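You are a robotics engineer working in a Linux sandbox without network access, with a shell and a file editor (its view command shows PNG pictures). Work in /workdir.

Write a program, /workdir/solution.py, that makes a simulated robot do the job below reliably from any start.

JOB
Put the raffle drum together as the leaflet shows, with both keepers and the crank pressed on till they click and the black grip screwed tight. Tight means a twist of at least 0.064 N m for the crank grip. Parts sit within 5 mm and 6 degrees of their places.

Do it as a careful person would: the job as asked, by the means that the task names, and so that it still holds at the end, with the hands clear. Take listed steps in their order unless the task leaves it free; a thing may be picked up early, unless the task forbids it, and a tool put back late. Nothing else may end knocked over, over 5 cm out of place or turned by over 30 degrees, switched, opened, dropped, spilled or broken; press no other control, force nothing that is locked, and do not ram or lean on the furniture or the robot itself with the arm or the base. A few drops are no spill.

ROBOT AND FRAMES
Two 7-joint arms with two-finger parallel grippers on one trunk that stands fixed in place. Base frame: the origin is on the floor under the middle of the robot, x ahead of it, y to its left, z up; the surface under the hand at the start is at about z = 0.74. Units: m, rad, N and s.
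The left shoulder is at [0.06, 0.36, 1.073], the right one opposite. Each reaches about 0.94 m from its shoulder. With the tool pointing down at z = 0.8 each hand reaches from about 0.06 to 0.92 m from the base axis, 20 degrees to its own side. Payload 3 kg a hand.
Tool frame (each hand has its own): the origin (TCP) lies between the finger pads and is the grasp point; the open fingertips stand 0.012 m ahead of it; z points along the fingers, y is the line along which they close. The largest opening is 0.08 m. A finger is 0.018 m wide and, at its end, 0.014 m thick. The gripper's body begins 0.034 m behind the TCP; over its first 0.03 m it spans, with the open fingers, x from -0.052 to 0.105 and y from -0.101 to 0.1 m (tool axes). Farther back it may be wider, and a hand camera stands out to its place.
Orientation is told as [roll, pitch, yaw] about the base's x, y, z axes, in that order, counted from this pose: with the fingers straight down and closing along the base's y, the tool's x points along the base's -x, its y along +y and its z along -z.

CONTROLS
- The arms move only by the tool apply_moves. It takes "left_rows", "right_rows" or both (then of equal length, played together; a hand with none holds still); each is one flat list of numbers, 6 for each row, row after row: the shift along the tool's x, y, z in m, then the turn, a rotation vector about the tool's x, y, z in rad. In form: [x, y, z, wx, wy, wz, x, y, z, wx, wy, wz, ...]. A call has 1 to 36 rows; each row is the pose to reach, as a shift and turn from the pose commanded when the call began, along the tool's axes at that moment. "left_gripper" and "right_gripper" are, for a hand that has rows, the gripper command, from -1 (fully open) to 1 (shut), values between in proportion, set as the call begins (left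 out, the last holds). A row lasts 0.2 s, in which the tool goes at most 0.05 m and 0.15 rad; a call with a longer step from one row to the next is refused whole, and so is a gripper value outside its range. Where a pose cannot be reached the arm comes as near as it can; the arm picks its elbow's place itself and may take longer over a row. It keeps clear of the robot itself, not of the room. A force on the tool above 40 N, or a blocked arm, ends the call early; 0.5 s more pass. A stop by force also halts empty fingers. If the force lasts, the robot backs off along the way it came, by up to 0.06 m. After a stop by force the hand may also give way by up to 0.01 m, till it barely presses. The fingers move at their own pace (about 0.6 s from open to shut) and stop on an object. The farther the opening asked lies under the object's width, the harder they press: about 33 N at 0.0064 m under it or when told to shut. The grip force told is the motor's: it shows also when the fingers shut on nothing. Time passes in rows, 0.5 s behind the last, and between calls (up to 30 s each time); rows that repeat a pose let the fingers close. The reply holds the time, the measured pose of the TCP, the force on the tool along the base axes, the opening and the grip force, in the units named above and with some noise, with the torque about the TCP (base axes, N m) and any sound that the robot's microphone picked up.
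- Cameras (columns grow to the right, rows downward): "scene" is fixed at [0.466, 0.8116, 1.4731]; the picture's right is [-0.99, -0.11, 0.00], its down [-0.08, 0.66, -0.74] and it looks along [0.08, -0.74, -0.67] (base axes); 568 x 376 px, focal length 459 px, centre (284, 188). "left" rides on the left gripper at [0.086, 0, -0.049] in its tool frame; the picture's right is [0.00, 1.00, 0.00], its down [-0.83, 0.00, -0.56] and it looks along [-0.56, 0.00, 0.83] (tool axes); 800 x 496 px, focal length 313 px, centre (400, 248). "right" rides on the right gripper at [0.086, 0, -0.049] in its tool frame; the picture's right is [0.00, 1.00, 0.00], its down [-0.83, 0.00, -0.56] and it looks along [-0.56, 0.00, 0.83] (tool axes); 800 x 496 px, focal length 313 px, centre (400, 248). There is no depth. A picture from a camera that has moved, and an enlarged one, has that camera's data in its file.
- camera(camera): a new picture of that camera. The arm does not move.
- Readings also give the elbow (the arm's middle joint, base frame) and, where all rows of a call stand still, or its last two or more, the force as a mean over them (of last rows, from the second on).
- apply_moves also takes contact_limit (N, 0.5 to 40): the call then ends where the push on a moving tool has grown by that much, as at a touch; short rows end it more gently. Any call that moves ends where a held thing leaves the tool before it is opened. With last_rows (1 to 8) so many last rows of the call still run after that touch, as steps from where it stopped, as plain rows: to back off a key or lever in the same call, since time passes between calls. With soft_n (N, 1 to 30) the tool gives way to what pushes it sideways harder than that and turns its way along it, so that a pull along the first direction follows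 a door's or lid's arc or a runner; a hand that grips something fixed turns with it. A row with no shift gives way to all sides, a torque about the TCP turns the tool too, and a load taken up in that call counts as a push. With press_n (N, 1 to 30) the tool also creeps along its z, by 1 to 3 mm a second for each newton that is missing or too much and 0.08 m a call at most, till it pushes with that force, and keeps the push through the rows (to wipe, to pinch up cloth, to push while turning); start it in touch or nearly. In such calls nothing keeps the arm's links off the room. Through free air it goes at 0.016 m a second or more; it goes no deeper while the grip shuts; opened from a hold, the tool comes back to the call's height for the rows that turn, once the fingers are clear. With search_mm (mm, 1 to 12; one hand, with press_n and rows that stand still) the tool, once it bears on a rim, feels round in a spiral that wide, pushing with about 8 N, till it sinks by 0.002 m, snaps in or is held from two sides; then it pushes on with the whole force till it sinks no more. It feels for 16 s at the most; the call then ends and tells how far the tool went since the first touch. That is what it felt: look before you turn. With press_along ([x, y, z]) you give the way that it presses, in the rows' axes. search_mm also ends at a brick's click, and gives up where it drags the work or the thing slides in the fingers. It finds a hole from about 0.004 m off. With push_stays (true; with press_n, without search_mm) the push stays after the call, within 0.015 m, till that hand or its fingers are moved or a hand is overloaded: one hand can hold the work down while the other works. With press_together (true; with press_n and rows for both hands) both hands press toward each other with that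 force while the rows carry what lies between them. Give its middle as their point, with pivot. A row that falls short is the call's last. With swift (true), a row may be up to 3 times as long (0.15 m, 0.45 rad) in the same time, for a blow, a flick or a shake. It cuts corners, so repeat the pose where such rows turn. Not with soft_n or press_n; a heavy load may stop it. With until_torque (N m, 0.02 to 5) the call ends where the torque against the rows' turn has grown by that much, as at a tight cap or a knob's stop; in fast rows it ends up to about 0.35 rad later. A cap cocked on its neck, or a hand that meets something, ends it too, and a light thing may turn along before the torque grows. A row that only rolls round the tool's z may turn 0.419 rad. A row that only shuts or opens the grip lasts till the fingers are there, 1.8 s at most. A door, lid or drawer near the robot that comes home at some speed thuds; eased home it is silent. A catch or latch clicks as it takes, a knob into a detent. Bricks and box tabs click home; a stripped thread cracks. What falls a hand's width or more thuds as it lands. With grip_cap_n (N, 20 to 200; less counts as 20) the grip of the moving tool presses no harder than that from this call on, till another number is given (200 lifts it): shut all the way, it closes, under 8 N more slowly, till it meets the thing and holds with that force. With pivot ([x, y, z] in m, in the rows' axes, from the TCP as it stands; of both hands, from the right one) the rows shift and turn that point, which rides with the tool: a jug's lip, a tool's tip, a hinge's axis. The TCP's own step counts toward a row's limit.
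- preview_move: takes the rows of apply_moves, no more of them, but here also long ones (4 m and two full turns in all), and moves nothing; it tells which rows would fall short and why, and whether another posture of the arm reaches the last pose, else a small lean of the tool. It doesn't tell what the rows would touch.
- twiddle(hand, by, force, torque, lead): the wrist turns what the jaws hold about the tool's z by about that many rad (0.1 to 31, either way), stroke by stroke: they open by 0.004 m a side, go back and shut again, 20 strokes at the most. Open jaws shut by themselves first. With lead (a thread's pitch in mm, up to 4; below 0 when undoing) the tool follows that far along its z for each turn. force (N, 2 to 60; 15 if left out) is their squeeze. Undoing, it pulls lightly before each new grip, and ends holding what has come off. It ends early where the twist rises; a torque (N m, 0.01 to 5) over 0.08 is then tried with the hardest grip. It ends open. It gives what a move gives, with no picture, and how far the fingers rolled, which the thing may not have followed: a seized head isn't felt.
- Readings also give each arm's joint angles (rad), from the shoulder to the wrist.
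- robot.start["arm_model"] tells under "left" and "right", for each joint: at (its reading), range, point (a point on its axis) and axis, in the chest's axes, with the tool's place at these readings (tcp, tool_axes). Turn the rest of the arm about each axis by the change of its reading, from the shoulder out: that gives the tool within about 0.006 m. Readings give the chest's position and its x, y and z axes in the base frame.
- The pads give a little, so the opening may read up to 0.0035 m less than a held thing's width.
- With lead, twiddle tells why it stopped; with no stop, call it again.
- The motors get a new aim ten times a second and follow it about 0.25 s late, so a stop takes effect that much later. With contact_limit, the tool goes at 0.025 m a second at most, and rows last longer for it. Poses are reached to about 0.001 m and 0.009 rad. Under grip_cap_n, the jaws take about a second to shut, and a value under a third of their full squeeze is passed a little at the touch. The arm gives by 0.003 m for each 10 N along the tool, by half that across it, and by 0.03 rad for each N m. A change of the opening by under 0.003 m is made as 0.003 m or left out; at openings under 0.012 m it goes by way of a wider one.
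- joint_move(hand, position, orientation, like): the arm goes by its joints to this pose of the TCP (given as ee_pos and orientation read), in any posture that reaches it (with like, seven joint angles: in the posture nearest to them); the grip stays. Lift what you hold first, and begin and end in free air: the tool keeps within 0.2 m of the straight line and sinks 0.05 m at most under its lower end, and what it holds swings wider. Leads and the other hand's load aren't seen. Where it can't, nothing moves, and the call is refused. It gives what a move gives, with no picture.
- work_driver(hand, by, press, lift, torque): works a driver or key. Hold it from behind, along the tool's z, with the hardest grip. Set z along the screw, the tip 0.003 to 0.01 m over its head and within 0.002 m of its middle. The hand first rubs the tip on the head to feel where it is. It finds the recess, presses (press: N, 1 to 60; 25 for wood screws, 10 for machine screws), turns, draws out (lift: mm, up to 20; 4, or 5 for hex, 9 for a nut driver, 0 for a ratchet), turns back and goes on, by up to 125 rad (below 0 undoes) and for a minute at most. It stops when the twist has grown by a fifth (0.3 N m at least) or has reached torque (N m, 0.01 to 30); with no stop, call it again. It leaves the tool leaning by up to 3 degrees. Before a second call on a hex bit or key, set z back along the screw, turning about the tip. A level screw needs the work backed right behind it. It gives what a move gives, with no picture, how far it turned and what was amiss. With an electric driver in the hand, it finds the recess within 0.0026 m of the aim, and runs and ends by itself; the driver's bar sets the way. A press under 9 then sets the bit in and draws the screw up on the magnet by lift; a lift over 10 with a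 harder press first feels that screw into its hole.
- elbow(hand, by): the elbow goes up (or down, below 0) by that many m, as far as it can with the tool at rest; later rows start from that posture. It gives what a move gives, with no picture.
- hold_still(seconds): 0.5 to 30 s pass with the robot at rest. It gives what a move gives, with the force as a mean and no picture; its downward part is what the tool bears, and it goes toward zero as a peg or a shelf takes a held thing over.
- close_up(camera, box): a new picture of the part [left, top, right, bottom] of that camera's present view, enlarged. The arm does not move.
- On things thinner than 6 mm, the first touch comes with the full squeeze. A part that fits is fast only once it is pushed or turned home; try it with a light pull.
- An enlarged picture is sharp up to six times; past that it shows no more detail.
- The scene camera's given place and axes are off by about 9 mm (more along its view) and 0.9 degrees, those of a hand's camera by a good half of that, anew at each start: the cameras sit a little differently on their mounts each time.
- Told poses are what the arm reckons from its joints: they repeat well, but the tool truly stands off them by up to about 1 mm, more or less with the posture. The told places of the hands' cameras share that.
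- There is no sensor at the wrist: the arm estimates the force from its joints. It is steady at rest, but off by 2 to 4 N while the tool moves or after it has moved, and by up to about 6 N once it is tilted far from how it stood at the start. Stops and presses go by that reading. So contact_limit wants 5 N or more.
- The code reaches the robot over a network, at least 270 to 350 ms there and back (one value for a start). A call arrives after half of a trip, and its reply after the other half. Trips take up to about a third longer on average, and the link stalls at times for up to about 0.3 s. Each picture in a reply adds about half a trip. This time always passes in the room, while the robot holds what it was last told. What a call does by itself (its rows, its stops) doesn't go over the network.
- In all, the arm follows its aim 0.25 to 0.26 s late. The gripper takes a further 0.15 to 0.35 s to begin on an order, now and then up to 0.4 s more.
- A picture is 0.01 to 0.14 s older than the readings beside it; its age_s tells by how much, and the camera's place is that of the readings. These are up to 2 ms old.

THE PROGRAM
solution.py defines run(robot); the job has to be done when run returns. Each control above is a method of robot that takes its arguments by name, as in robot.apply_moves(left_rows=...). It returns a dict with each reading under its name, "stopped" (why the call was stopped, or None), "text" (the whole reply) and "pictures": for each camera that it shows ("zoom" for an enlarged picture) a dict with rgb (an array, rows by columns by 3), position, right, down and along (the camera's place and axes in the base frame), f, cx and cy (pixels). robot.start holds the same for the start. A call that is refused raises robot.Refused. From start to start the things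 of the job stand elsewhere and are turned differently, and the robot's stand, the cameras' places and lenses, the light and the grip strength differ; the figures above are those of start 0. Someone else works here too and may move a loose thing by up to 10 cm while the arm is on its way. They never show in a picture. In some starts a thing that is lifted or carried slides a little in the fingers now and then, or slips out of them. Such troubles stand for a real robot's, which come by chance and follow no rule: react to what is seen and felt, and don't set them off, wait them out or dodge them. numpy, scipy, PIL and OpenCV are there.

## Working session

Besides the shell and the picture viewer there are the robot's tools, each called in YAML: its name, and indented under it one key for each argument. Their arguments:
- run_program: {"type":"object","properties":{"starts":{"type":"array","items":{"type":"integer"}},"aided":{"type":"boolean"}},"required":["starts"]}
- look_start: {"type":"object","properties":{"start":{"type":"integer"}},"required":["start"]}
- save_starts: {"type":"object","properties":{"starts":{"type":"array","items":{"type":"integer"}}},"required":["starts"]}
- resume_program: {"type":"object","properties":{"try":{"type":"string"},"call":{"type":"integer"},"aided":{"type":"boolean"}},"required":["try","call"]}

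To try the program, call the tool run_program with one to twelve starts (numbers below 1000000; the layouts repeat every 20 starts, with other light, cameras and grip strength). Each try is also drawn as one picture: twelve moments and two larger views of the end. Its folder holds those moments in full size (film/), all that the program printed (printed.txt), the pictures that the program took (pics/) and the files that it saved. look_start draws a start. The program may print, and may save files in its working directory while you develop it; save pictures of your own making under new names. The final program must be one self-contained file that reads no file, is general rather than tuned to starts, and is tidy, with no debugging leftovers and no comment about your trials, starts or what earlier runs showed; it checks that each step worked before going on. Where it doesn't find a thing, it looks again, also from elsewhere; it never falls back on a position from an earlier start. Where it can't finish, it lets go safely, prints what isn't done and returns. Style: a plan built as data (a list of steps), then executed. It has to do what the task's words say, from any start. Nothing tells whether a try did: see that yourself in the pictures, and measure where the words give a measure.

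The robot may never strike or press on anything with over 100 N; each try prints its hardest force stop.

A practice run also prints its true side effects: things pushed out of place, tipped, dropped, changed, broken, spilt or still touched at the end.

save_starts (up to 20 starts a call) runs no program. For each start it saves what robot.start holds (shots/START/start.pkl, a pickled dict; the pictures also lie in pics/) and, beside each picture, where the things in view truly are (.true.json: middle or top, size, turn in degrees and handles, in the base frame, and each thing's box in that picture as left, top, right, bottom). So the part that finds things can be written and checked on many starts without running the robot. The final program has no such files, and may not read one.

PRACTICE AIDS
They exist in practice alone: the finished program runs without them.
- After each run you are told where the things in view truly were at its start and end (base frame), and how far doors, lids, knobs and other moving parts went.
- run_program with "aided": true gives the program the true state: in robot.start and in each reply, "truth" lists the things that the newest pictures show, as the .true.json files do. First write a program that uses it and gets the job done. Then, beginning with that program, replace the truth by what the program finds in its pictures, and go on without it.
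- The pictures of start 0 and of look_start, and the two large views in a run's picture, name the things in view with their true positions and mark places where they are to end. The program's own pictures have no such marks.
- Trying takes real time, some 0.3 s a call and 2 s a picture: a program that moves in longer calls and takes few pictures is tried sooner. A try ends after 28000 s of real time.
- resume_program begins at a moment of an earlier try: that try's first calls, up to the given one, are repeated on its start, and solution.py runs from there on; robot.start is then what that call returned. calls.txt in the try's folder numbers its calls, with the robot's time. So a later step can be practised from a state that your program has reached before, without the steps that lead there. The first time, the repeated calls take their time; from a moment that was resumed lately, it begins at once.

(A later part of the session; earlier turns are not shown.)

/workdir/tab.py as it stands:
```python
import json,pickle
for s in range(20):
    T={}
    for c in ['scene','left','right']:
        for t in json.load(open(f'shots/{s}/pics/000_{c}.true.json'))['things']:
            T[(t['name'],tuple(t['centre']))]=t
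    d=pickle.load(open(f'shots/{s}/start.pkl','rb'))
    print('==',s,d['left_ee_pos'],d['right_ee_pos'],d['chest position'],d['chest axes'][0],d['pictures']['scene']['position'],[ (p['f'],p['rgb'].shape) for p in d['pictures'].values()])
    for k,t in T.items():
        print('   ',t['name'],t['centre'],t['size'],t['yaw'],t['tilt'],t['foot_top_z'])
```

```bash
cd /workdir && cat dev/m5_find.py dev/m6_plan.py
```

```text
# ---------------------------------------------------------------- finding things on the table

TABLE = 0.74
AREA = np.array([(0.18, -0.7), (1.15, 0.7)])


class Overhead:
    """Views redrawn as seen from above, at any height over the table."""

    def __init__(self, views, cell, area=AREA):
        self.views, self.cell, self.origin = views, cell, area[0]
        self.grid = np.dstack(np.meshgrid(*(np.arange(a, b, cell) for a, b in area.T), indexing="ij"))
        self.shape = self.grid.shape[:2]
        self.masks = [np.where(v.covered(v.screens, 2), 0, 255).astype(np.uint8) for v in views]
        self.fields = {}

    def pictures(self, height):
        """Each view's picture at that height, and where it is valid."""
        for view, mask in zip(self.views, self.masks):
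            to_camera = (inv(view.camera) @ pose((*self.origin, TABLE + height)))[:3]
            lens = np.array([(view.f, 0, view.middle[0]), (0, view.f, view.middle[1]), Z])
            H = lens @ to_camera[:, (1, 0, 3)] * (self.cell, self.cell, 1)
            rgb, valid = (cv2.warpPerspective(image, H, self.shape[::-1],
                                              flags=cv2.INTER_LINEAR | cv2.WARP_INVERSE_MAP)
                          for image in (view.rgb, mask))
            yield rgb, cv2.erode(valid, np.ones((5, 5))) > 250

    def field(self, height):
        """The direction of the edges (as a doubled angle), strong where all views agree on it."""
        level = round(height / self.cell)
        if level not in self.fields:
            total, count = np.zeros((2, *self.shape), np.float32), np.zeros(self.shape, np.float32)
            for rgb, valid in self.pictures(level * self.cell):
                xx, yy, xy = gradient_products(rgb, 0.8)
                total += np.array([yy - xx, -2 * xy]) * (valid / (xx + yy + 0.03))
                count += valid
            self.fields[level] = total / np.maximum(count, 0.6 * len(self.views))
        return self.fields[level]

    def near_tone(self, tone, height):
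        """The cells near which a third of the views or more show that tone."""
        points = np.dstack([self.grid, np.full(self.shape, TABLE + height)])
        votes = sum(cv2.remap(cv2.blur(v.tones[tone].astype(np.float32), (11, 11)),
                              v.project(points).astype(np.float32), None, cv2.INTER_NEAREST) > 0.1
                    for v in self.views)
        return votes >= len(self.views) / 4

    def candidates(self, kind, rest, count):
        """The poses in which a thing resting that way lines up best with the edges."""
        at, along, _ = kind.solid.seen_edges(apply(inv(rest), 5 * Z))
        at, along = apply(rest, at), along @ rest[:3, :3].T
        chosen = spread(at, 60)
        at, angles = at[chosen], heading(along[chosen].T)
        middle = (at[:, :2].min(0) + at[:, :2].max(0)) / 2
        flat = (at[:, :2] - middle) / self.cell
        rim = int(np.linalg.norm(flat, axis=1).max()) + 2
        fields = {z: np.pad(self.field(z * self.cell), ((0, 0), (rim, rim), (rim, rim)))
                  for z in set(np.round(at[:, 2] / self.cell))}
        best, best_yaw = np.zeros((2, *self.shape), np.float32)
        for yaw in np.linspace(0, 2 * np.pi, 2 * rim + 8, endpoint=False):
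            score = np.zeros(self.shape, np.float32)
            cells = np.round(flat @ turns(2, yaw)[:2, :2].T).astype(int) + rim
            for (i, j), z, angle in zip(cells, np.round(at[:, 2] / self.cell), 2 * (angles + yaw)):
                for plane, weight in zip(fields[z], (np.cos(angle), np.sin(angle))):
                    cv2.scaleAdd(plane[i:i + self.shape[0], j:j + self.shape[1]], weight / len(at), score, score)
            best_yaw[score > best] = yaw
            best = np.maximum(best, score)
        if kind.tone:
            best *= self.near_tone(kind.tone, apply(rest, kind.solid.centre)[2])
        peaks = np.argwhere((best > 0.15) & (best == cv2.dilate(best, np.ones((7, 7)))))
        peaks = sorted(map(tuple, peaks), key=lambda p: -best[p])[:count]
        return [(best[p], pose((*self.grid[p], TABLE), Z * best_yaw[p]) @ pose((*-middle, 0)) @ rest) for p in peaks]


def gradient_products(rgb, blur):
    dx, dy = (cv2.Sobel(np.sqrt(rgb + 10), -1, *order, scale=1 / 8) for order in ((0, 1), (1, 0)))
    return [cv2.GaussianBlur(cv2.transform(a * b, np.ones((1, 3))), (0, 0), blur)
            for a, b in ((dx, dx), (dy, dy), (dx, dy))]


def tone_match(kind, T, views):
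    """How well the thing's colour fills its outline and stops there, in the better half of the views."""
    matches = []
    for view in views:
        free = ~view.covered(view.screens, 1)
        inner, near, far = (view.covered([(kind.solid, T)], grow) & free for grow in (0, 2, 6))
        if inner.sum() > 30:
            tone = view.tones[kind.tone]
            matches.append(tone[inner].mean() - 2 * tone[far & ~near].sum() / max((far & ~near).sum(), 1))
    return np.mean(sorted(matches)[len(matches) // 2:]) if matches else 0.0


def fit_lying(solid, T, views, reach=5 * MM):
    return fit(solid, T, views, (10, 10, 0.1, 0.05, 0.05, 8), pose(apply(T, solid.centre)), reach)


def right_way_round(kind, found, views):
    """Decides between a lying thing's pose and the same turned end for end."""
    if kind.mark:
        turned = Fit(pose(found.T[:3, 3], turns(2, np.pi) @ found.T[:3, :3]), found.score, found.share)
        return max(found, turned, key=lambda f: evidence(kind.mark, f.T, views, [(kind.solid, f.T)]))
    middle = pose(apply(found.T, kind.solid.centre))
    turned = fit_lying(kind.solid, middle @ spin(Z, np.pi) @ inv(middle) @ found.T, views)
    return turned if turned.score > found.score + 0.03 else found


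def search(kind, views, taken, floors=(0,)):
    """The best sighting of a thing of that kind outside the solids `taken`, or None."""
    overhead = Overhead(views, (4 if kind.solid.radius > 0.1 else 2.5) * MM)
    sightings = []
    for floor, rest in itertools.product(floors, kind.rests):
        free = ((score, T) for score, T in overhead.candidates(kind, pose(floor * Z) @ rest, 30)
                if all(clearance(kind.solid, T, *body, 0) > -4 * MM for body in taken))
        for score, T in itertools.islice(free, 5 if kind.tone else 2):
            found = fit_lying(kind.solid, T, views, 2 * overhead.cell)
            merit = score + found.score + (tone_match(kind, found.T, views) if kind.tone else 0)
            sightings.append((merit - 0.06 * (floor > 0 or rest is not kind.rests[0]), found))
    if sightings and max(sightings)[0] > kind.merit:
        return right_way_round(kind, max(sightings)[1], views)


class TableTop:
    """Where the table is bare (or bears only the kit), and where other things lie on it."""

    CELL = 4 * MM
    CLUTTER = 0.022

    def __init__(self, views, kit):
        fine = Overhead(views, self.CELL / 2)
        rough, seen = np.zeros((2, *fine.grid[::2, ::2].shape[:2]), int)
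        for rgb, valid in fine.pictures(0):
            detail = np.sqrt(cv2.GaussianBlur(rgb, (0, 0), 0.6)) - np.sqrt(cv2.GaussianBlur(rgb, (0, 0), 1.5))
            valid = ~grown(~valid, 2)
            rough += grown(valid & (np.linalg.norm(detail, axis=2) > 0.2), 2)[::2, ::2]
            seen += valid[::2, ::2]
        self.grid = fine.grid[::2, ::2]
        smooth = np.where(seen > 0, rough < seen.clip(max=2), self.footprint(kit, 0.05)) | self.footprint(kit, 0.008)
        _, patches = cv2.connectedComponents((~grown(~smooth, 3)).astype(np.uint8))
        self.bare = grown(np.isin(patches, patches[self.footprint(kit)]) & (patches > 0), 3)
        rows, columns = (np.flatnonzero(count > 0.35 * count.max()) for count in map(self.bare.sum, (1, 0)))
        top = np.zeros_like(self.bare)
        top[rows[0]:rows[-1], columns[0]:columns[-1]] = True
        self.front = self.grid[rows[0], 0, 0]
        self.clutter = top & grown(~grown(self.bare, 5), 2)

    def cells(self, points):
        cells = np.round((np.asarray(points)[..., :2] - AREA[0]) / self.CELL).astype(int)
        return cells.clip(0, np.array(self.grid.shape[:2]) - 1)

    def footprint(self, bodies, margin=0.0):
        mask = np.zeros(self.grid.shape[:2], np.uint8)
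        for solid, T in bodies:
            cells = self.cells(apply(T, solid.corners))[:, ::-1]
            cv2.fillConvexPoly(mask, cv2.convexHull(cells.astype(np.int32)), 1)
        return grown(mask, round(margin / self.CELL))

    def space(self, bodies):
        """For each cell, the distance to the nearest of the bodies, other things or the table's edge."""
        return cv2.distanceTransform((self.bare & ~self.footprint(bodies)).astype(np.uint8), cv2.DIST_L2, 5) * self.CELL

    def height(self, points):
        """How high the points are over the table and the other things on it."""
        return points[:, 2] - TABLE - self.CLUTTER * self.clutter[tuple(self.cells(points).T)]


def grown(mask, cells):
    disc = cv2.getStructuringElement(cv2.MORPH_ELLIPSE, (2 * cells + 1,) * 2)
    return cv2.dilate(mask.astype(np.uint8), disc) > 0


# ---------------------------------------------------------------- planning moves

BACK = pose((0, 0, -0.07))
LIFT = 0.05
FIRST_TURN = 4.4


@dataclass
class Obstacles:
    """Placed solids, each with the berth that it is given, and balls (x, y, z, radius)."""
    bodies: list
    balls: np.ndarray = field(default_factory=lambda: np.zeros((0, 4)))

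    def with_arm(self, arm, q, opening):
        hand = [(*body, 8 * MM) for body in gripper(arm.kin.tool(q), opening)]
        return Obstacles(self.bodies + hand, np.vstack([self.balls, arm.kin.balls(q) + (0, 0, 0, 0.015)]))

    def gap_to(self, bodies, enough=0.03):
        for solid, T in bodies:
            for other, S, berth in self.bodies:
                berth += 2 * MM * (solid is PALM)
                enough = clearance(solid, T, other, S, enough + berth) - berth
                if enough < 0:
                    return enough
            enough = np.min(solid.distance(apply(inv(T), self.balls[:, :3])) - self.balls[:, 3], initial=enough)
        return enough

    def gap_to_balls(self, balls):
        centres, radii = balls[:, :3], balls[:, 3]
        gaps = [centres[:, 2] - TABLE - TableTop.CLUTTER]
        gaps += [solid.distance(apply(inv(T), centres)) - berth for solid, T, berth in self.bodies]
        gaps += [np.linalg.norm(centres - ball[:3], axis=1) - ball[3] for ball in self.balls]
        return np.min(np.array(gaps) - radii)


@dataclass(eq=False)
class Move:
    """A hand's visit to a part at the pose T, with its postures there, drawn back empty, and lifted."""
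    arm: Arm
    grasp: Grasp
    T: np.ndarray
    cost: float
    at: np.ndarray
    back: np.ndarray
    lifted: np.ndarray = None
    action: str = None
    detail: object = None

    def meant(self, action, detail=None, cost=0.0):
        return replace(self, action=action, detail=detail, cost=self.cost + cost)


def cheapest(moves):
    return min(filter(None, moves), key=lambda move: move.cost, default=None)


class Bench:
    """What is known of the table, the things on it and the two arms."""

    def __init__(self, arms, kinds):
        self.arms = arms
        self.things = [Thing(kind) for kind in kinds]
        self.top = None

    def the(self, kind):
        return next(thing for thing in self.things if thing.kind is kind)

    def placed(self):
        return [thing for thing in self.things if thing.place is not None]

    def lying(self):
        """The parts that lie loose."""
        return [thing for thing in self.placed() if thing.kind.grasps and thing.parent is None]

    def mounted(self, kind=None):
        return [thing for thing in self.things if thing.joint and kind in (None, thing.kind)]

    def free_seats(self, joint):
        return [(host, seat) for host in self.things if host.kind is joint.host for seat in joint.seats
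                if not any(thing.parent is host and thing.seat is seat for thing in self.things)]

    def other(self, arm):
        return self.arms[arm is self.arms[0]]

    def over_table(self, bodies):
        points = np.vstack([apply(T, solid.probes) for solid, T in bodies])
        return np.min(self.top.height(points) if self.top else points[:, 2] - TABLE)


class Planner:
    """Finds moves that keep `leeway` (rad) in the joints and a `berth` round all that isn't being worked on."""

    def __init__(self, bench, leeway=0.1, berth=2 * MM):
        self.bench, self.leeway, self.berth = bench, leeway, berth

    def obstacles(self, *ignored):
        def berth(thing):
            return 0 if thing.joint else self.berth + 10 * MM * (thing.kind is LEAFLETS)
        return Obstacles([(*thing.body, berth(thing)) for thing in self.bench.placed() if thing not in ignored])

    def reach(self, arm, grasp, T, obstacles, lift=None, roll=0.0):
        """The visit with that grasp, during which the part moves by `lift` or the tool rolls; None if it can't be."""
        kin, tool = arm.kin, T @ grasp.G
        if np.linalg.norm(tool[:3, 3] - kin.shoulder) > 1 or tool[2, 2] > 0.3:
            return None
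        Q = kin.postures(tool, self.leeway)
        rolled = Q + np.eye(7)[6] * roll * kin.signs[6]
        fits = kin.leeway(rolled) > self.leeway
        if not fits.any():
            return None
        Q, strain = Q[fits], np.maximum(kin.strain(Q[fits]), kin.strain(rolled[fits]))
        ends = [tool @ BACK] + ([] if lift is None else [pose(lift) @ tool])
        room = 0.012
        for P in [tool, *(blend(tool, end, share) for end in ends for share in (0.25, 0.55, 1)), *rolling(tool, roll)]:
            hand = gripper(P, grasp.opening)
            if self.bench.over_table(hand) < 0.8 * MM or (room := obstacles.gap_to(hand, room)) < 0:
                return None
        for i in np.argsort(strain)[::8][:6]:
            postures = [Q[i]] + [kin.nearest(end, Q[i], self.leeway) for end in ends]
            if all(q is not None and obstacles.gap_to_balls(kin.balls(q)) > 5 * MM for q in postures):
                return Move(arm, grasp, T, strain[i] + grasp.cost + 1 - room / 0.012, *postures)

    def picks(self, thing, obstacles):
        for arm, grasp, twin in itertools.product(self.bench.arms, thing.kind.grasps, thing.kind.twins):
            yield self.reach(arm, grasp, thing.T @ twin, obstacles, LIFT * Z)

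    def seating(self, arm, grasp, joint, S, obstacles):
        """The visit that puts a part on the seat at S."""
        lift = S[:3, 2] * (joint.depth * MM + LIFT)
        if joint.fastening == "thread":
            return cheapest(self.reach(arm, grasp, S @ spin(Z, a * DEG), obstacles, lift, FIRST_TURN)
                            for a in range(0, 360, 15))
        return cheapest(self.reach(arm, grasp, S @ twin, obstacles, lift) for twin in joint.part.twins)

    def hold(self, arm, obstacles):
        """The visit that steadies the drum by the hub at its round end."""
        axle = self.bench.the(BASES).T @ FORKS.seats[0]
        return cheapest(self.reach(arm, grasp, axle, obstacles) for grasp in HUB_HOLDS)

    def turning(self, arm, crank, angle, obstacles):
        """The visit that turns the crank by its hub; near a half turn it may go either way round."""
        angles = [a for a in (angle, angle - np.copysign(2 * np.pi, angle)) if abs(a) < 3.8]
        moves = [(self.reach(arm, grasp, crank, obstacles, roll=-a), a) for grasp in CRANK_HOLDS for a in angles]
        return cheapest(move.meant("turn", a) for move, a in moves if move)

    def workable(self, joint):
        """Whether a part can be had and fitted with the base where it is (and, for the crank, all that follows)."""
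        bench = self.bench
        parts = [thing for thing in bench.placed() if thing.kind is joint.part and not thing.joint]
        fixed = self.obstacles(*parts, *bench.lying())

        def seats(arm, joint, poses):
            return any(self.seating(arm, grasp, joint, S, fixed)
                       for S in poses for grasp in joint.part.grasps if grasp.final)

        def serves(arm):
            if joint.steadied:
                raised = bench.the(BASES).T @ FORKS.seats[0] @ spin(X, np.pi) @ SQUARE.seats[0]
                if not (self.turning(arm, raised, np.pi, fixed) and self.hold(bench.other(arm), fixed)
                        and seats(arm, STUD, [raised @ STUD.seats[0]])):
                    return False
            return joint is STUD or seats(arm, joint, [host.T @ seat for host, seat in bench.free_seats(joint)])

        return any(map(serves, bench.arms)) and any(
            part.parent or any(self.picks(part, self.obstacles(part))) for part in parts)

    def spots(self, thing, keep_out):
        """Poses in which a part could be laid down, on bare table and well apart from all else."""
        top, solid = self.bench.top, thing.kind.solid
        others = [other.body for other in self.bench.placed() if other is not thing]
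        spare = top.space(others + list(keep_out)) - solid.radius
        merit = spare.clip(max=0.06) - 0.2 * np.linalg.norm(top.grid - (0.48, 0), axis=2)
        merit[spare < 0.012] = -np.inf
        for _ in range(6):
            if np.isfinite(merit.max()):
                spot = top.grid[np.unravel_index(merit.argmax(), merit.shape)]
                merit[np.linalg.norm(top.grid - spot, axis=2) < 0.09] = -np.inf
                for rest, yaw in itertools.product(thing.kind.rests, range(0, 360, 45)):
                    if apply(rest, solid.corners)[:, 2].min() < 1 * MM:
                        middle = apply(rest, solid.centre) * (1, 1, 0)
                        yield pose((*spot, TABLE), Z * yaw * DEG) @ pose(-middle) @ rest

    def route(self, thing, joint=None, keep_out=()):
        """The cheapest picks, hand-overs and put-downs that bring a part to a seat, or else out of the way."""
        bench, kind = self.bench, thing.kind
        obstacles = self.obstacles(thing)
        holds = list(itertools.product(bench.arms, kind.grasps))
        places = [thing.T, *self.spots(thing, keep_out)]
        meetings = [pose((max(0.46, bench.top.front + 0.13), y, z), R.as_matrix())
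                    for y, z in ((0, 0.94), (0, 1.05), (-0.1, 0.94), (0.1, 0.94), (0, 1.13))
                    for R in Rotation.create_group("O")]

        @cache
        def offer(hold, meeting):
            P = meetings[meeting]
            return obstacles.gap_to([(kind.solid, P)]) > 0.02 and self.reach(*hold, P, obstacles)

        def hand_over(giver, taker):
            for twin in kind.twins:
                if not fit_together(giver[1], taker[1], twin):
                    continue
                for first in range(0, len(meetings), 24):
                    moves = []
                    for given in filter(None, (offer(giver, first + i) for i in range(24))):
                        crowd = obstacles.with_arm(given.arm, given.at, given.grasp.width)
                        crowd.bodies = obstacles.bodies
                        taken = self.reach(*taker, given.T @ twin, crowd)
                        moves.append(taken and taken.meant("hand over", given, given.cost + first / 60))
                    if any(moves):
                        return cheapest(moves)

        def visit(action, hold, place):
            move = cheapest(self.reach(*hold, places[place] @ twin, obstacles, LIFT * Z) for twin in kind.twins)
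            return move and move.meant(action)

        def seat(hold):
            moves = [(self.seating(*hold, joint, host.T @ S, obstacles), (host, S))
                     for host, S in bench.free_seats(joint)]
            return cheapest(move.meant("seat", where) for move, where in moves if move)

        endings = {hold: seat(hold) for hold in holds if joint and hold[1].final
                   and (not joint.steadied or self.hold(bench.other(hold[0]), obstacles))}
        endings = {hold: move for hold, move in endings.items() if move}

        def still_to_pay(state):
            if not joint:
                return 0
            return endings[state].cost if state in endings else min(m.cost for m in endings.values()) + (
                1.5 if isinstance(state, int) else 6)

        def options(state):
            """The next states, each with its toll, the least that its move may cost, and the search for that."""
            if isinstance(state, int):
                return [(hold, 0, 1.5 + hold[1].cost, partial(visit, "pick", hold, state)) for hold in holds]
            return ([(hold, 3, 3 + hold[1].cost + state[1].cost, partial(hand_over, state, hold))
                     for hold in holds if hold[0] is not state[0]]
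                    + [(place, 4, 1.5, partial(visit, "put", state, place)) for place in range(1, len(places))])

        order, done = itertools.count(), set()
        queue = [(0, 0, 0, (thing.parent, thing.parent.grasp) if thing.parent else 0, [], None)]
        while queue and (endings or not joint):
            _, _, cost, state, moves, search_move = heapq.heappop(queue)
            if state in done:
                continue
            if search_move:
                least, move = search_move[0], search_move[1]()
                if move:
                    cost += max(move.cost, least)
                    heapq.heappush(queue, (cost + still_to_pay(state), -next(order), cost, state, moves + [move], None))
                continue
            if state is None or not joint and isinstance(state, int) and state > 0:
                return moves
            done.add(state)
            if state in endings:
                heapq.heappush(queue, (cost + endings[state].cost, -next(order), 0, None, moves + [endings[state]], None))
            for after, toll, least, look_for in options(state):
                heapq.heappush(queue, (cost + toll + least + still_to_pay(after), next(order), cost + toll, after,
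                                       moves, (least, look_for)))

    def base_path(self, joint):
        """The cheapest way to slide the base over bare table to where the joint can be worked on with ease."""
        bench, top = self.bench, self.bench.top
        base = bench.the(BASES)
        start, stride = base.T, 4
        movable = [part for part in bench.lying() if part.kind is not SIGNS and self.route(part)]
        fixed = [thing for thing in bench.placed() if thing.parent is None and thing not in (base, *movable)]
        cell = top.cells(start[:3, 3])
        thinned = np.s_[cell[0] % stride::stride, cell[1] % stride::stride]

        def space_round_base(things):
            space, layers = top.space([thing.body for thing in things]), []
            for k in range(18):
                shape = top.footprint([(BASE, pose((*top.grid[40, 40], 0), start[:3, :3]) @ spin(Z, k * 10 * DEG))])
                layers.append(cv2.erode(space, shape[:81, :81].astype(np.uint8))[thinned])
            return np.array(layers * 2)

        free, centres = space_round_base(fixed), top.grid[thinned] - top.grid[tuple(cell)] + start[:2, 3]
        origin = (0, *(cell // stride))
        toll = 1 + (0.035 - free).clip(min=0) ** 2 * 1e4 + 2 * (space_round_base(movable) < np.minimum(free, 0.02))
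        toll[(free < min(0.01, max(free[origin], top.CELL))) | (np.abs(centres[..., 1]) > 0.35)
             | (centres[..., 0] > max(0.74, start[0, 3] + 0.02))] = np.inf
        toll[origin] = 1
        nodes, edges = np.arange(toll.size).reshape(toll.shape), []
        for step in list(itertools.product((-1, 0, 1), repeat=3))[:13]:
            weight = (toll + np.roll(toll, step, (0, 1, 2))) * np.linalg.norm(np.multiply(step, (1.2, 1, 1)))
            edges.append(np.array([weight, nodes, np.roll(nodes, step, (0, 1, 2))])[:, np.isfinite(weight)])
        weights, *ends = np.hstack(edges)
        costs, before = dijkstra(coo_matrix((weights, np.array(ends, int)), (toll.size,) * 2), directed=False,
                                 indices=nodes[origin], return_predecessors=True)

        def place(node):
            k, i, j = np.unravel_index(node, toll.shape)
            return pose((*centres[i, j], start[2, 3]), start[:3, :3]) @ spin(Z, k * 10 * DEG)

        goals = nodes[:, origin[1] % 2::2, origin[2] % 2::2].ravel()
        goals = sorted(goals[np.isfinite(costs[goals])], key=lambda node: costs[node] + 6 * toll.flat[node])
        try:
            for judge in (Planner(bench, 0.25, 12 * MM), self):
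                for goal in goals[1:]:
                    base.T = place(goal)
                    if judge.workable(joint):
                        path = [goal]
                        while before[path[0]] >= 0:
                            path.insert(0, before[path[0]])
                        return [place(node) for node in path]
        finally:
            base.T = start

    def drag(self, path):
        """The visit to a post by which the base can be led farthest along the path."""
        bench, moves = self.bench, []
        base = bench.the(BASES)
        others = self.obstacles(base, *bench.mounted())
        for arm, post, grasp in itertools.product(bench.arms, bench.mounted(POSTS), POST_HOLDS):
            move = self.reach(arm, grasp, post.T, self.obstacles(post))
            q, count = move and move.at, 0
            while q is not None and count + 1 < len(path):
                tool = path[count + 1] @ post.place @ grasp.G
                q = arm.kin.nearest(tool, q, 0.2)
                if (q is None or arm.kin.nearest(tool @ BACK, q, 0.15) is None
                        or min(others.gap_to(gripper(tool, grasp.opening)), others.gap_to_balls(arm.kin.balls(q))) < 0.008):
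                    break
                count += 1
            if count:
                moves.append(move.meant("drag", (post, path[1:count + 1]), -5 * count))
        return cheapest(moves)

    def way(self, arm, goal):
        """Postures through which the arm can swing to the goal, clear of all else."""
        bench, kin, other = self.bench, arm.kin, self.bench.other(arm)
        obstacles = self.obstacles(arm.load).with_arm(other, other.q, other.width)

        def room(q):
            tool = kin.tool(q)
            bodies = gripper(tool, arm.width) + ([(arm.load.kind.solid, tool @ arm.load.place)] if arm.load else [])
            return min(obstacles.gap_to(bodies), bench.over_table(bodies), obstacles.gap_to_balls(kin.balls(q)))

        def raised(q, height):
            for pull in (0, 0.1, 0.2):
                T = kin.tool(q)
                T[:3, 3] += (*pull * (kin.shoulder - T[:3, 3])[:2], max(height - T[2, 3], 0))
                if (posture := kin.nearest(T, q)) is not None:
                    return posture
            return q

        ends = [(q, 0.7 * room(q) - 1 * MM) for q in (arm.q, goal)]

        def lack(way, bearable):
            worst = 0
            for a, b in zip([arm.q] + way, way):
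                for q in np.linspace(a, b, int(np.abs(b - a) @ (12, 12, 10, 10, 6, 6, 4)) + 2)[1:]:
                    wanted = min(0.025, *(gap + 0.04 * np.abs(q - end).max() for end, gap in ends))
                    worst = max(worst, wanted - room(q))
                    if worst > bearable:
                        return True
            return False

        ways = [[goal]]
        for height in (0.93, 1.02, 1.1, 1.2):
            up, over = raised(arm.q, height), raised(goal, height)
            ways += [[over, goal], [up, goal], [up, over, goal]]
        ways += [[up, arm.parked, over, goal], [arm.parked, goal]]
        for bearable, way in itertools.product((0, 8 * MM, 16 * MM), ways):
            if not lack(way, bearable):
                return [b for a, b in zip([arm.q] + way, way) if np.abs(b - a).max() > 0.02]
        raise Setback(f"the {arm.name} arm has no clear way")


def rolling(tool, roll):
    return [tool @ spin(Z, a) for a in np.linspace(0, roll, int(abs(roll) / 0.2) + 1)[1:]]


def fit_together(first, second, twin):
    """Whether two hands can hold one part with these grasps, and each can come and go while the other holds."""
    grasps = [(first, first.G), (second, twin @ second.G)]
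    return all(Obstacles([(*body, 0) for body in gripper(G, holding.width)]).gap_to(
        gripper(blend(H, H @ BACK, share), moving.opening)) > 3 * MM
        for (holding, G), (moving, H) in (grasps, grasps[::-1]) for share in (0, 0.3, 0.6, 1))
```

```bash
cd /workdir && cat dev/t_plan.py dev/tools.py dev/t_sv.py dev/build.sh dev/t_find.py; python3 tab.py | head -60
```

```text
# planning-only walk through the job on surveyed layouts
exec(open('/workdir/dev/tools.py').read())
import time
cv2.setNumThreads(1)
K=[LEAFLETS,BASES,DRUMS,POSTS,POSTS,SIGNS,RESTS,CRANKS,GRIPS,KEEPERS,KEEPERS]
class FA(Arm):
    @property
    def T(s): return s.kin.tool(s.q)
    def put(s,q,w=None):
        s.readings[s.name+'_joint angles']=q
        if w is not None: s.readings[s.name+'_width']=w
def mk(s):
    st=load(f'/workdir/shots/{s%20}/start.pkl'); arms=[FA(None,n,st) for n in ('left','right')]
    b=Bench(arms,K); Ts,top=load(f'/workdir/dev/data/w{20+s%20}.pk')
    for t,T in zip(b.things,Ts): t.place=T
    b.top=TableTop.__new__(TableTop); b.top.__dict__=top
    for a in arms: a.put(a.parked)
    if s>=20:
        rng=np.random.default_rng(s)
        for t in b.things:
            if t.kind in (LEAFLETS,SIGNS,RESTS): continue
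            for _ in range(60):
                c=pose(apply(t.T,t.kind.solid.centre)); a=rng.uniform(-np.pi,np.pi)*(1 if t.kind not in (POSTS,DRUMS) or s>=1000 else 0.1)
                T=pose((*rng.uniform(-0.06,0.06,2),0))@c@spin(Z,a)@inv(c)@t.T
                if b.top.space([o.body for o in b.things if o is not t])[b.top.footprint([(t.kind.solid,T)])].min()>0.018: t.place=T; break
    return b
def desc(m,kind): return '%s:%s%d(%.1f)'%(m.action[:4],m.arm.name[0].upper(),kind.grasps.index(m.grasp),m.cost)
def walk(s,ways=True):
    b=mk(s); P=Planner(b); out=[]; base=b.the(BASES); t00=time.time()
    def go(a,q,w):
        if ways:
            try:
                a.put(a.q,w); n=len(P.way(a,q))
                if n>3: out.append('way%d'%n)
            except Setback: out.append('NOWAY')
        a.put(q,w)
    def do(t,r,joint):
        for m in r:
            a=m.arm; o=b.other(a); out.append(desc(m,t.kind))
            if m.action!='hand over': go(o,o.parked,None)
            if m.action=='pick': go(a,m.back,m.grasp.opening); a.put(m.lifted,m.grasp.width)
            elif m.action=='hand over':
                go(o,m.detail.at,None); go(a,m.back,m.grasp.opening); a.put(m.at,m.grasp.width); o.put(m.detail.back,m.detail.grasp.opening); o.load=o.grasp=None
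            else: go(a,m.lifted,None); a.put(m.back,m.grasp.opening); a.load=a.grasp=None; t.parent=None; t.place=m.T
            if m.action in('pick','hand over'): t.parent=a; t.place=inv(m.grasp.G); a.load=t; a.grasp=m.grasp
            if m.action=='seat': t.parent,t.seat=m.detail; t.place=t.seat; t.joint=joint
    def aside(zone):
        for t in b.lying():
            if Obstacles([(*z,0) for z in zone]).gap_to([t.body])<0.012:
                r=P.route(t,None,zone); out.append('ASIDE '+t.kind.name)
                if not r: out.append('FAIL'); continue
                do(t,r,None)
    for joint in (MORTISE,MORTISE,SLOT,FORKS,FORK_TOP,FORK_TOP,SQUARE,STUD):
        t0=time.time(); out.append('|'+joint.part.name)
        for _ in range(4):
            if P.workable(joint): break
            path=P.base_path(joint)
            if not path: out.append('FAIL NOPATH'); break
            out.append('SHIFT %s>%s n%d'%(*['(%.2f,%.2f,%.0f)'%(*T[:2,3],heading(T[:3,0])/DEG) for T in (path[0],path[-1])],len(path)-1))
            aside([(BASE,T) for T in path[1:]])
            m=P.drag(path)
            if not m: out.append('FAIL NODRAG'); break
            out.append('drag%s%d'%(m.arm.name[0],len(m.detail[1]))); base.T=m.detail[1][-1]
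            for a in b.arms: a.put(a.parked)
        if joint is STUD:
            c=b.the(CRANKS); m=cheapest(P.turning(a,c.T,np.pi,P.obstacles(c,*b.lying())) for a in b.arms)
            if not m: out.append('FAIL NOTURN'); break
            out.append('turn(%.1f)'%m.cost)
            aside([x for T in rolling(c.T@m.grasp.G,-m.detail) for x in gripper(T,0.03)])
            d=b.the(DRUMS); d.place=d.place@spin(X,np.pi)
        rs=[(t,P.route(t,joint)) for t in b.lying() if t.kind is joint.part]; rs=[x for x in rs if x[1]]
        if not rs: out.append('FAIL'); break
        t,r=min(rs,key=lambda x:sum(m.cost for m in x[1])); dt=time.time()-t0
        do(t,r,joint)
        if dt>5: out.append('[%.0fs]'%dt)
    print(s,' '.join(out),'%.0fs'%(time.time()-t00),flush=True)
    return b
if len(sys.argv)>1 and sys.argv[1].isdigit():
    for s in map(int,sys.argv[1:]): walk(s,not os.environ.get('NOWAYS'))
import pickle,glob,sys,os
for _m in sorted(glob.glob('/workdir/dev/m[0-9]*_*.py')): exec(compile(open(_m).read(),_m,'exec'))
np.set_printoptions(precision=3,suppress=True,linewidth=170)
def load(f): return pickle.load(open(f,'rb'))
def draw(view,items,scale=1,rot=True):
    im=np.ascontiguousarray(view.rgb.clip(0,255).astype(np.uint8)[...,::-1])
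    im=cv2.resize(im,None,fx=scale,fy=scale,interpolation=cv2.INTER_CUBIC)
    for solid,T in items:
        m=Matches(view,solid,T,4,most=500)
        if not len(m.at): continue
        miss=m.misses(T)[0]
        for p,e in zip(view.project(apply(T,m.at)),miss):
            c=((p+0.5)*scale-0.5)
            cv2.circle(im,tuple((c*16).round().astype(int)),14,(0,255,0) if abs(e)<1.5 else (255,0,255),-1,cv2.LINE_AA,4)
    return im[::-1,::-1] if rot else im
def sheet(ims,out,cols=2,scale=1):
    h=max(i.shape[0] for i in ims); w=max(i.shape[1] for i in ims)
    S=np.zeros((h*((len(ims)+cols-1)//cols),w*cols,3),np.uint8)
    for k,i in enumerate(ims): S[(k//cols)*h:(k//cols)*h+i.shape[0],(k%cols)*w:(k%cols)*w+i.shape[1]]=i
    if scale!=1: S=cv2.resize(S,None,fx=scale,fy=scale,interpolation=cv2.INTER_AREA)
    cv2.imwrite(out,S)
exec(open('/workdir/dev/tools.py').read())
def rdir(s): return glob.glob(f'/workdir/runs/02[12]_start{s}')[0]
def sv(s,names=('left0','left1','right0','right1')):
    out=[]
    for n in names:
        p=load(f'{rdir(s)}/{n}.pkl'); fix=load(f'{rdir(s)}/{n[:-1]}1.pkl')['fix']
        v=View(p,fix); v.scene=dict(enumerate(gripper(v.tool,0.08)[1:]))
        out.append(v)
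    return out
def truth(s):
    T={}
    for t in load(f'{rdir(s)}/truth.pkl'):
        k=(t['name'],tuple(np.round(t['centre'],2)))
        T[k]=t
    return list(T.values())
def ortho(v,z=0.74,res=0.0025):
    xs=np.arange(1.1,0.2,-res); ys=np.arange(0.6,-0.55,-res)
    P=np.stack(np.broadcast_arrays(xs[:,None],ys[None,:],z),-1)
    px=v.project(P); return v.sample(px)*v.inside(px)[...,None]
if __name__=='__main__':
    ims=[]
    for s in range(20,40):
        V=sv(s); a=ortho(V[1]); b=ortho(V[3]); a[:,270:]=b[:,270:]
        im=np.ascontiguousarray(a.clip(0,255).astype(np.uint8)[...,::-1]); cv2.putText(im,str(s-20),(5,20),0,0.7,(255,255,0),2); ims.append(im)
    sheet(ims,'pics/a.png',4,0.9)
    for t in truth(23): print(t)
    os.system("cat runs/02[12]_*/log.txt | grep cal | cut -c1-150 | awk '{print $3,$4}' | sort | head -8")
#!/bin/bash
cd /workdir; cat dev/m[0-9]*_*.py "$@" > solution.py; python3 -m py_compile solution.py
__name__='x'
exec(open('/workdir/dev/t_sv.py').read())
import time
cv2.setNumThreads(1)
K=[LEAFLETS,BASES,DRUMS,POSTS,POSTS,SIGNS,CRANKS,GRIPS,KEEPERS,KEEPERS]
for s in map(int,sys.argv[1:]):
    V=sv(s); tr=truth(s); t0=time.time(); taken=[]; out=[]
    for k in K:
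        f=search(k,V,taken); new=[(k.solid,f.T)]+[(REST,f.T@pose((0,0,-0.005)))]*(k is SIGNS)
        if k is DRUMS: out.append('ev %.0f %.0f'%tuple(evidence(SQUARE_END,f.T@h,V,[(DRUM,f.T@h)]) for h in HALF_TURNS))
        if k in (DRUMS,BASES): out.append('%s %.0f'%(k.name,heading(f.T[:3,0])/DEG))
        taken+=new
        for v in V: v.screens+=new
    top=TableTop(V,taken[1:])
    im=next(Overhead(V[1:],4*MM).pictures(0))[0][:top.bare.shape[0],:top.bare.shape[1]]*0.7; im[top.bare]+=(0,60,0); im[top.clutter]+=(70,0,0)
    cv2.imwrite(f'/tmp/top{s}.png',im.clip(0,255)[::-1,::-1,::-1])
    pickle.dump(([T for _,T in taken],top.__dict__),open(f'/workdir/dev/data/w{s}.pk','wb'))
    print(s,out,[t['yaw'] for t in tr if t['name']=='raffle base'],top.low,top.high,'%.0fs'%(time.time()-t0))
== 0 [0.4412, 0.3617, 1.0647] [0.5491, -0.1262, 1.0003] [0.0002, -0.0, 1.073] [1.0, -0.0002, 0.0] [0.466  0.8116 1.4731] [(459.0, (376, 568, 3)), (313.4, (496, 800, 3)), (313.4, (496, 800, 3))]
    raffle base [0.691, 0.147, 0.753] [0.25, 0.15, 0.026] -84.0 0 [0.74, 0.766]
    forked post [0.702, -0.063, 0.746] [0.012, 0.054, 0.143] -2.0 90 [0.74, 0.752]
    forked post [0.704, -0.141, 0.746] [0.012, 0.054, 0.143] 4.0 90 [0.74, 0.752]
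    ticket drum [0.76, 0.396, 0.795] [0.11, 0.127, 0.223] -171.0 90 [0.74, 0.85]
    raffle sign [0.552, 0.244, 0.768] [0.12, 0.006, 0.046] -79.0 0 [0.745, 0.791]
    brass keeper [0.488, 0.117, 0.748] [0.018, 0.036, 0.016] -15.0 0 [0.74, 0.756]
    brass keeper [0.49, 0.349, 0.748] [0.018, 0.036, 0.016] 8.0 0 [0.74, 0.756]
    drum crank [0.539, 0.004, 0.75] [0.074, 0.02, 0.02] 87.0 0 [0.74, 0.76]
    crank grip [0.487, 0.04, 0.752] [0.025, 0.025, 0.04] 25.0 84 [0.738, 0.767]
    sign rest [0.552, 0.244, 0.747] [0.06, 0.036, 0.014] -79.0 0 [0.74, 0.754]
    number card [0.506, 0.601, 0.754] [0.038, 0.052, 0.003] -92.0 0 [0.753, 0.756]
    number card [0.588, 0.601, 0.754] [0.038, 0.052, 0.003] -89.0 0 [0.753, 0.756]
    number card [0.506, 0.669, 0.754] [0.038, 0.052, 0.003] -90.0 0 [0.753, 0.756]
== 1 [0.51, 0.1413, 1.0651] [0.5059, -0.3523, 1.0094] [-0.0001, 0.0001, 1.073] [1.0, 0.0, 0.0] [ 0.289  -0.1723  1.8042] [(461.6, (376, 568, 3)), (313.4, (496, 800, 3)), (313.4, (496, 800, 3))]
    raffle base [0.518, 0.022, 0.753] [0.25, 0.15, 0.026] -90.0 0 [0.74, 0.766]
    forked post [0.576, -0.153, 0.746] [0.012, 0.054, 0.143] 2.0 90 [0.74, 0.752]
    forked post [0.675, -0.262, 0.746] [0.012, 0.054, 0.143] 6.0 90 [0.74, 0.752]
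    ticket drum [0.546, 0.296, 0.795] [0.11, 0.127, 0.223] 177.0 90 [0.74, 0.85]
    raffle sign [0.364, -0.052, 0.768] [0.12, 0.006, 0.046] -78.0 0 [0.745, 0.791]
    brass keeper [0.388, 0.351, 0.748] [0.018, 0.036, 0.016] -74.0 0 [0.74, 0.756]
    brass keeper [0.405, 0.166, 0.748] [0.018, 0.036, 0.016] 127.0 0 [0.74, 0.756]
    drum crank [0.371, 0.095, 0.75] [0.074, 0.02, 0.02] 144.0 0 [0.74, 0.76]
    crank grip [0.534, -0.241, 0.752] [0.025, 0.025, 0.04] -127.0 84 [0.737, 0.767]
    sign rest [0.364, -0.052, 0.747] [0.06, 0.036, 0.014] -78.0 0 [0.74, 0.754]
    leaflet [0.841, 0.03, 0.873] [0.42, 0.193, 0.265] -94.0 0 [0.74, 1.005]
== 2 [0.4571, 0.2547, 1.0321] [0.5481, -0.2452, 1.0415] [0.0, 0.0, 1.0731] [1.0, -0.0002, 0.0] [ 0.413  -0.0051  1.7902] [(405.0, (376, 568, 3)), (313.4, (496, 800, 3)), (313.4, (496, 800, 3))]
    raffle base [0.66, 0.047, 0.753] [0.25, 0.15, 0.026] 82.0 0 [0.74, 0.766]
    forked post [0.749, -0.143, 0.746] [0.012, 0.054, 0.143] 11.0 90 [0.74, 0.752]
    forked post [0.708, -0.24, 0.746] [0.012, 0.054, 0.143] 7.0 90 [0.74, 0.752]
    ticket drum [0.679, 0.278, 0.795] [0.11, 0.127, 0.223] 177.0 90 [0.74, 0.85]
    raffle sign [0.51, 0.015, 0.768] [0.12, 0.006, 0.046] -105.0 0 [0.745, 0.791]
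    brass keeper [0.442, 0.177, 0.748] [0.018, 0.036, 0.016] 73.0 0 [0.74, 0.756]
    brass keeper [0.586, 0.387, 0.748] [0.018, 0.036, 0.016] -153.0 0 [0.74, 0.756]
    drum crank [0.599, -0.149, 0.75] [0.074, 0.02, 0.02] -48.0 0 [0.74, 0.76]
    crank grip [0.457, -0.115, 0.752] [0.025, 0.025, 0.04] 16.0 84 [0.738, 0.767]
    number card [0.506, 0.501, 0.754] [0.038, 0.052, 0.003] -92.0 0 [0.753, 0.756]
    sign rest [0.51, 0.015, 0.747] [0.06, 0.036, 0.014] -105.0 0 [0.74, 0.754]
    number card [0.588, 0.501, 0.754] [0.038, 0.052, 0.003] -89.0 0 [0.753, 0.756]
    number card [0.506, 0.569, 0.754] [0.038, 0.052, 0.003] -90.0 0 [0.753, 0.756]
    card rest [0.629, 0.535, 0.746] [0.132, 0.324, 0.013] -90.0 0 [0.74, 0.753]
    number card [0.588, 0.569, 0.754] [0.038, 0.052, 0.003] -88.0 0 [0.753, 0.756]
== 3 [0.5031, 0.1349, 1.0313] [0.5494, -0.2746, 1.0601] [-0.0001, 0.0001, 1.073] [1.0, -0.0002, 0.0] [0.1181 0.6822 1.57  ] [(516.5, (376, 568, 3)), (313.4, (496, 800, 3)), (313.4, (496, 800, 3))]
    raffle base [0.544, 0.048, 0.753] [0.25, 0.15, 0.026] -108.0 0 [0.74, 0.766]
    forked post [0.599, -0.152, 0.746] [0.012, 0.054, 0.143] -11.0 90 [0.74, 0.752]
    forked post [0.559, -0.256, 0.746] [0.012, 0.054, 0.143] 8.0 90 [0.74, 0.752]
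    ticket drum [0.502, 0.292, 0.795] [0.11, 0.127, 0.223] 174.0 90 [0.74, 0.85]
    raffle sign [0.32, 0.041, 0.768] [0.12, 0.006, 0.046] -92.0 0 [0.745, 0.791]
    brass keeper [0.397, 0.425, 0.748] [0.018, 0.036, 0.016] 1.0 0 [0.74, 0.756]
    brass keeper [0.329, 0.166, 0.748] [0.018, 0.036, 0.016] 5.0 0 [0.74, 0.756]
    drum crank [0.464, -0.181, 0.75] [0.074, 0.02, 0.02] -178.0 0 [0.74, 0.76]
    crank grip [0.372, -0.207, 0.752] [0.025, 0.025, 0.04] -166.0 82 [0.733, 0.771]
    leaflet [0.778, 0.143, 0.873] [0.42, 0.193, 0.265] -90.0 0 [0.74, 1.005]
    sign rest [0.32, 0.041, 0.747] [0.06, 0.036, 0.014] -92.0 0 [0.74, 0.754]
== 4 [0.5823, 0.1966, 1.0354] [0.5936, -0.3126, 1.0521] [-0.0003, -0.0001, 1.073] [1.0, -0.0002, 0.0] [-0.1115  1.0633  1.9593] [(516.5, (376, 568, 3)), (313.4, (496, 800, 3)), (313.4, (496, 800, 3))]
    raffle base [0.719, 0.033, 0.753] [0.25, 0.15, 0.026] -41.0 0 [0.74, 0.766]
    forked post [0.739, -0.152, 0.746] [0.012, 0.054, 0.143] -3.0 90 [0.74, 0.752]
    forked post [0.753, -0.233, 0.746] [0.012, 0.054, 0.143] 7.0 90 [0.74, 0.752]
    ticket drum [0.731, 0.306, 0.795] [0.11, 0.127, 0.223] -150.0 90 [0.74, 0.85]
    raffle sign [0.524, 0.086, 0.768] [0.12, 0.006, 0.046] -118.0 0 [0.745, 0.791]Traceback (most recent call last):
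  File "/workdir/tab.py", line 10, in <module>
    print('   ',t['name'],t['centre'],t['size'],t['yaw'],t['tilt'],t['foot_top_z'])
    ~~~~~^^^^^^^^^^^^^^^^^^^^^^^^^^^^^^^^^^^^^^^^^^^^^^^^^^^^^^^^^^^^^^^^^^^^^^^^^^
BrokenPipeError: [Errno 32] Broken pipe
```

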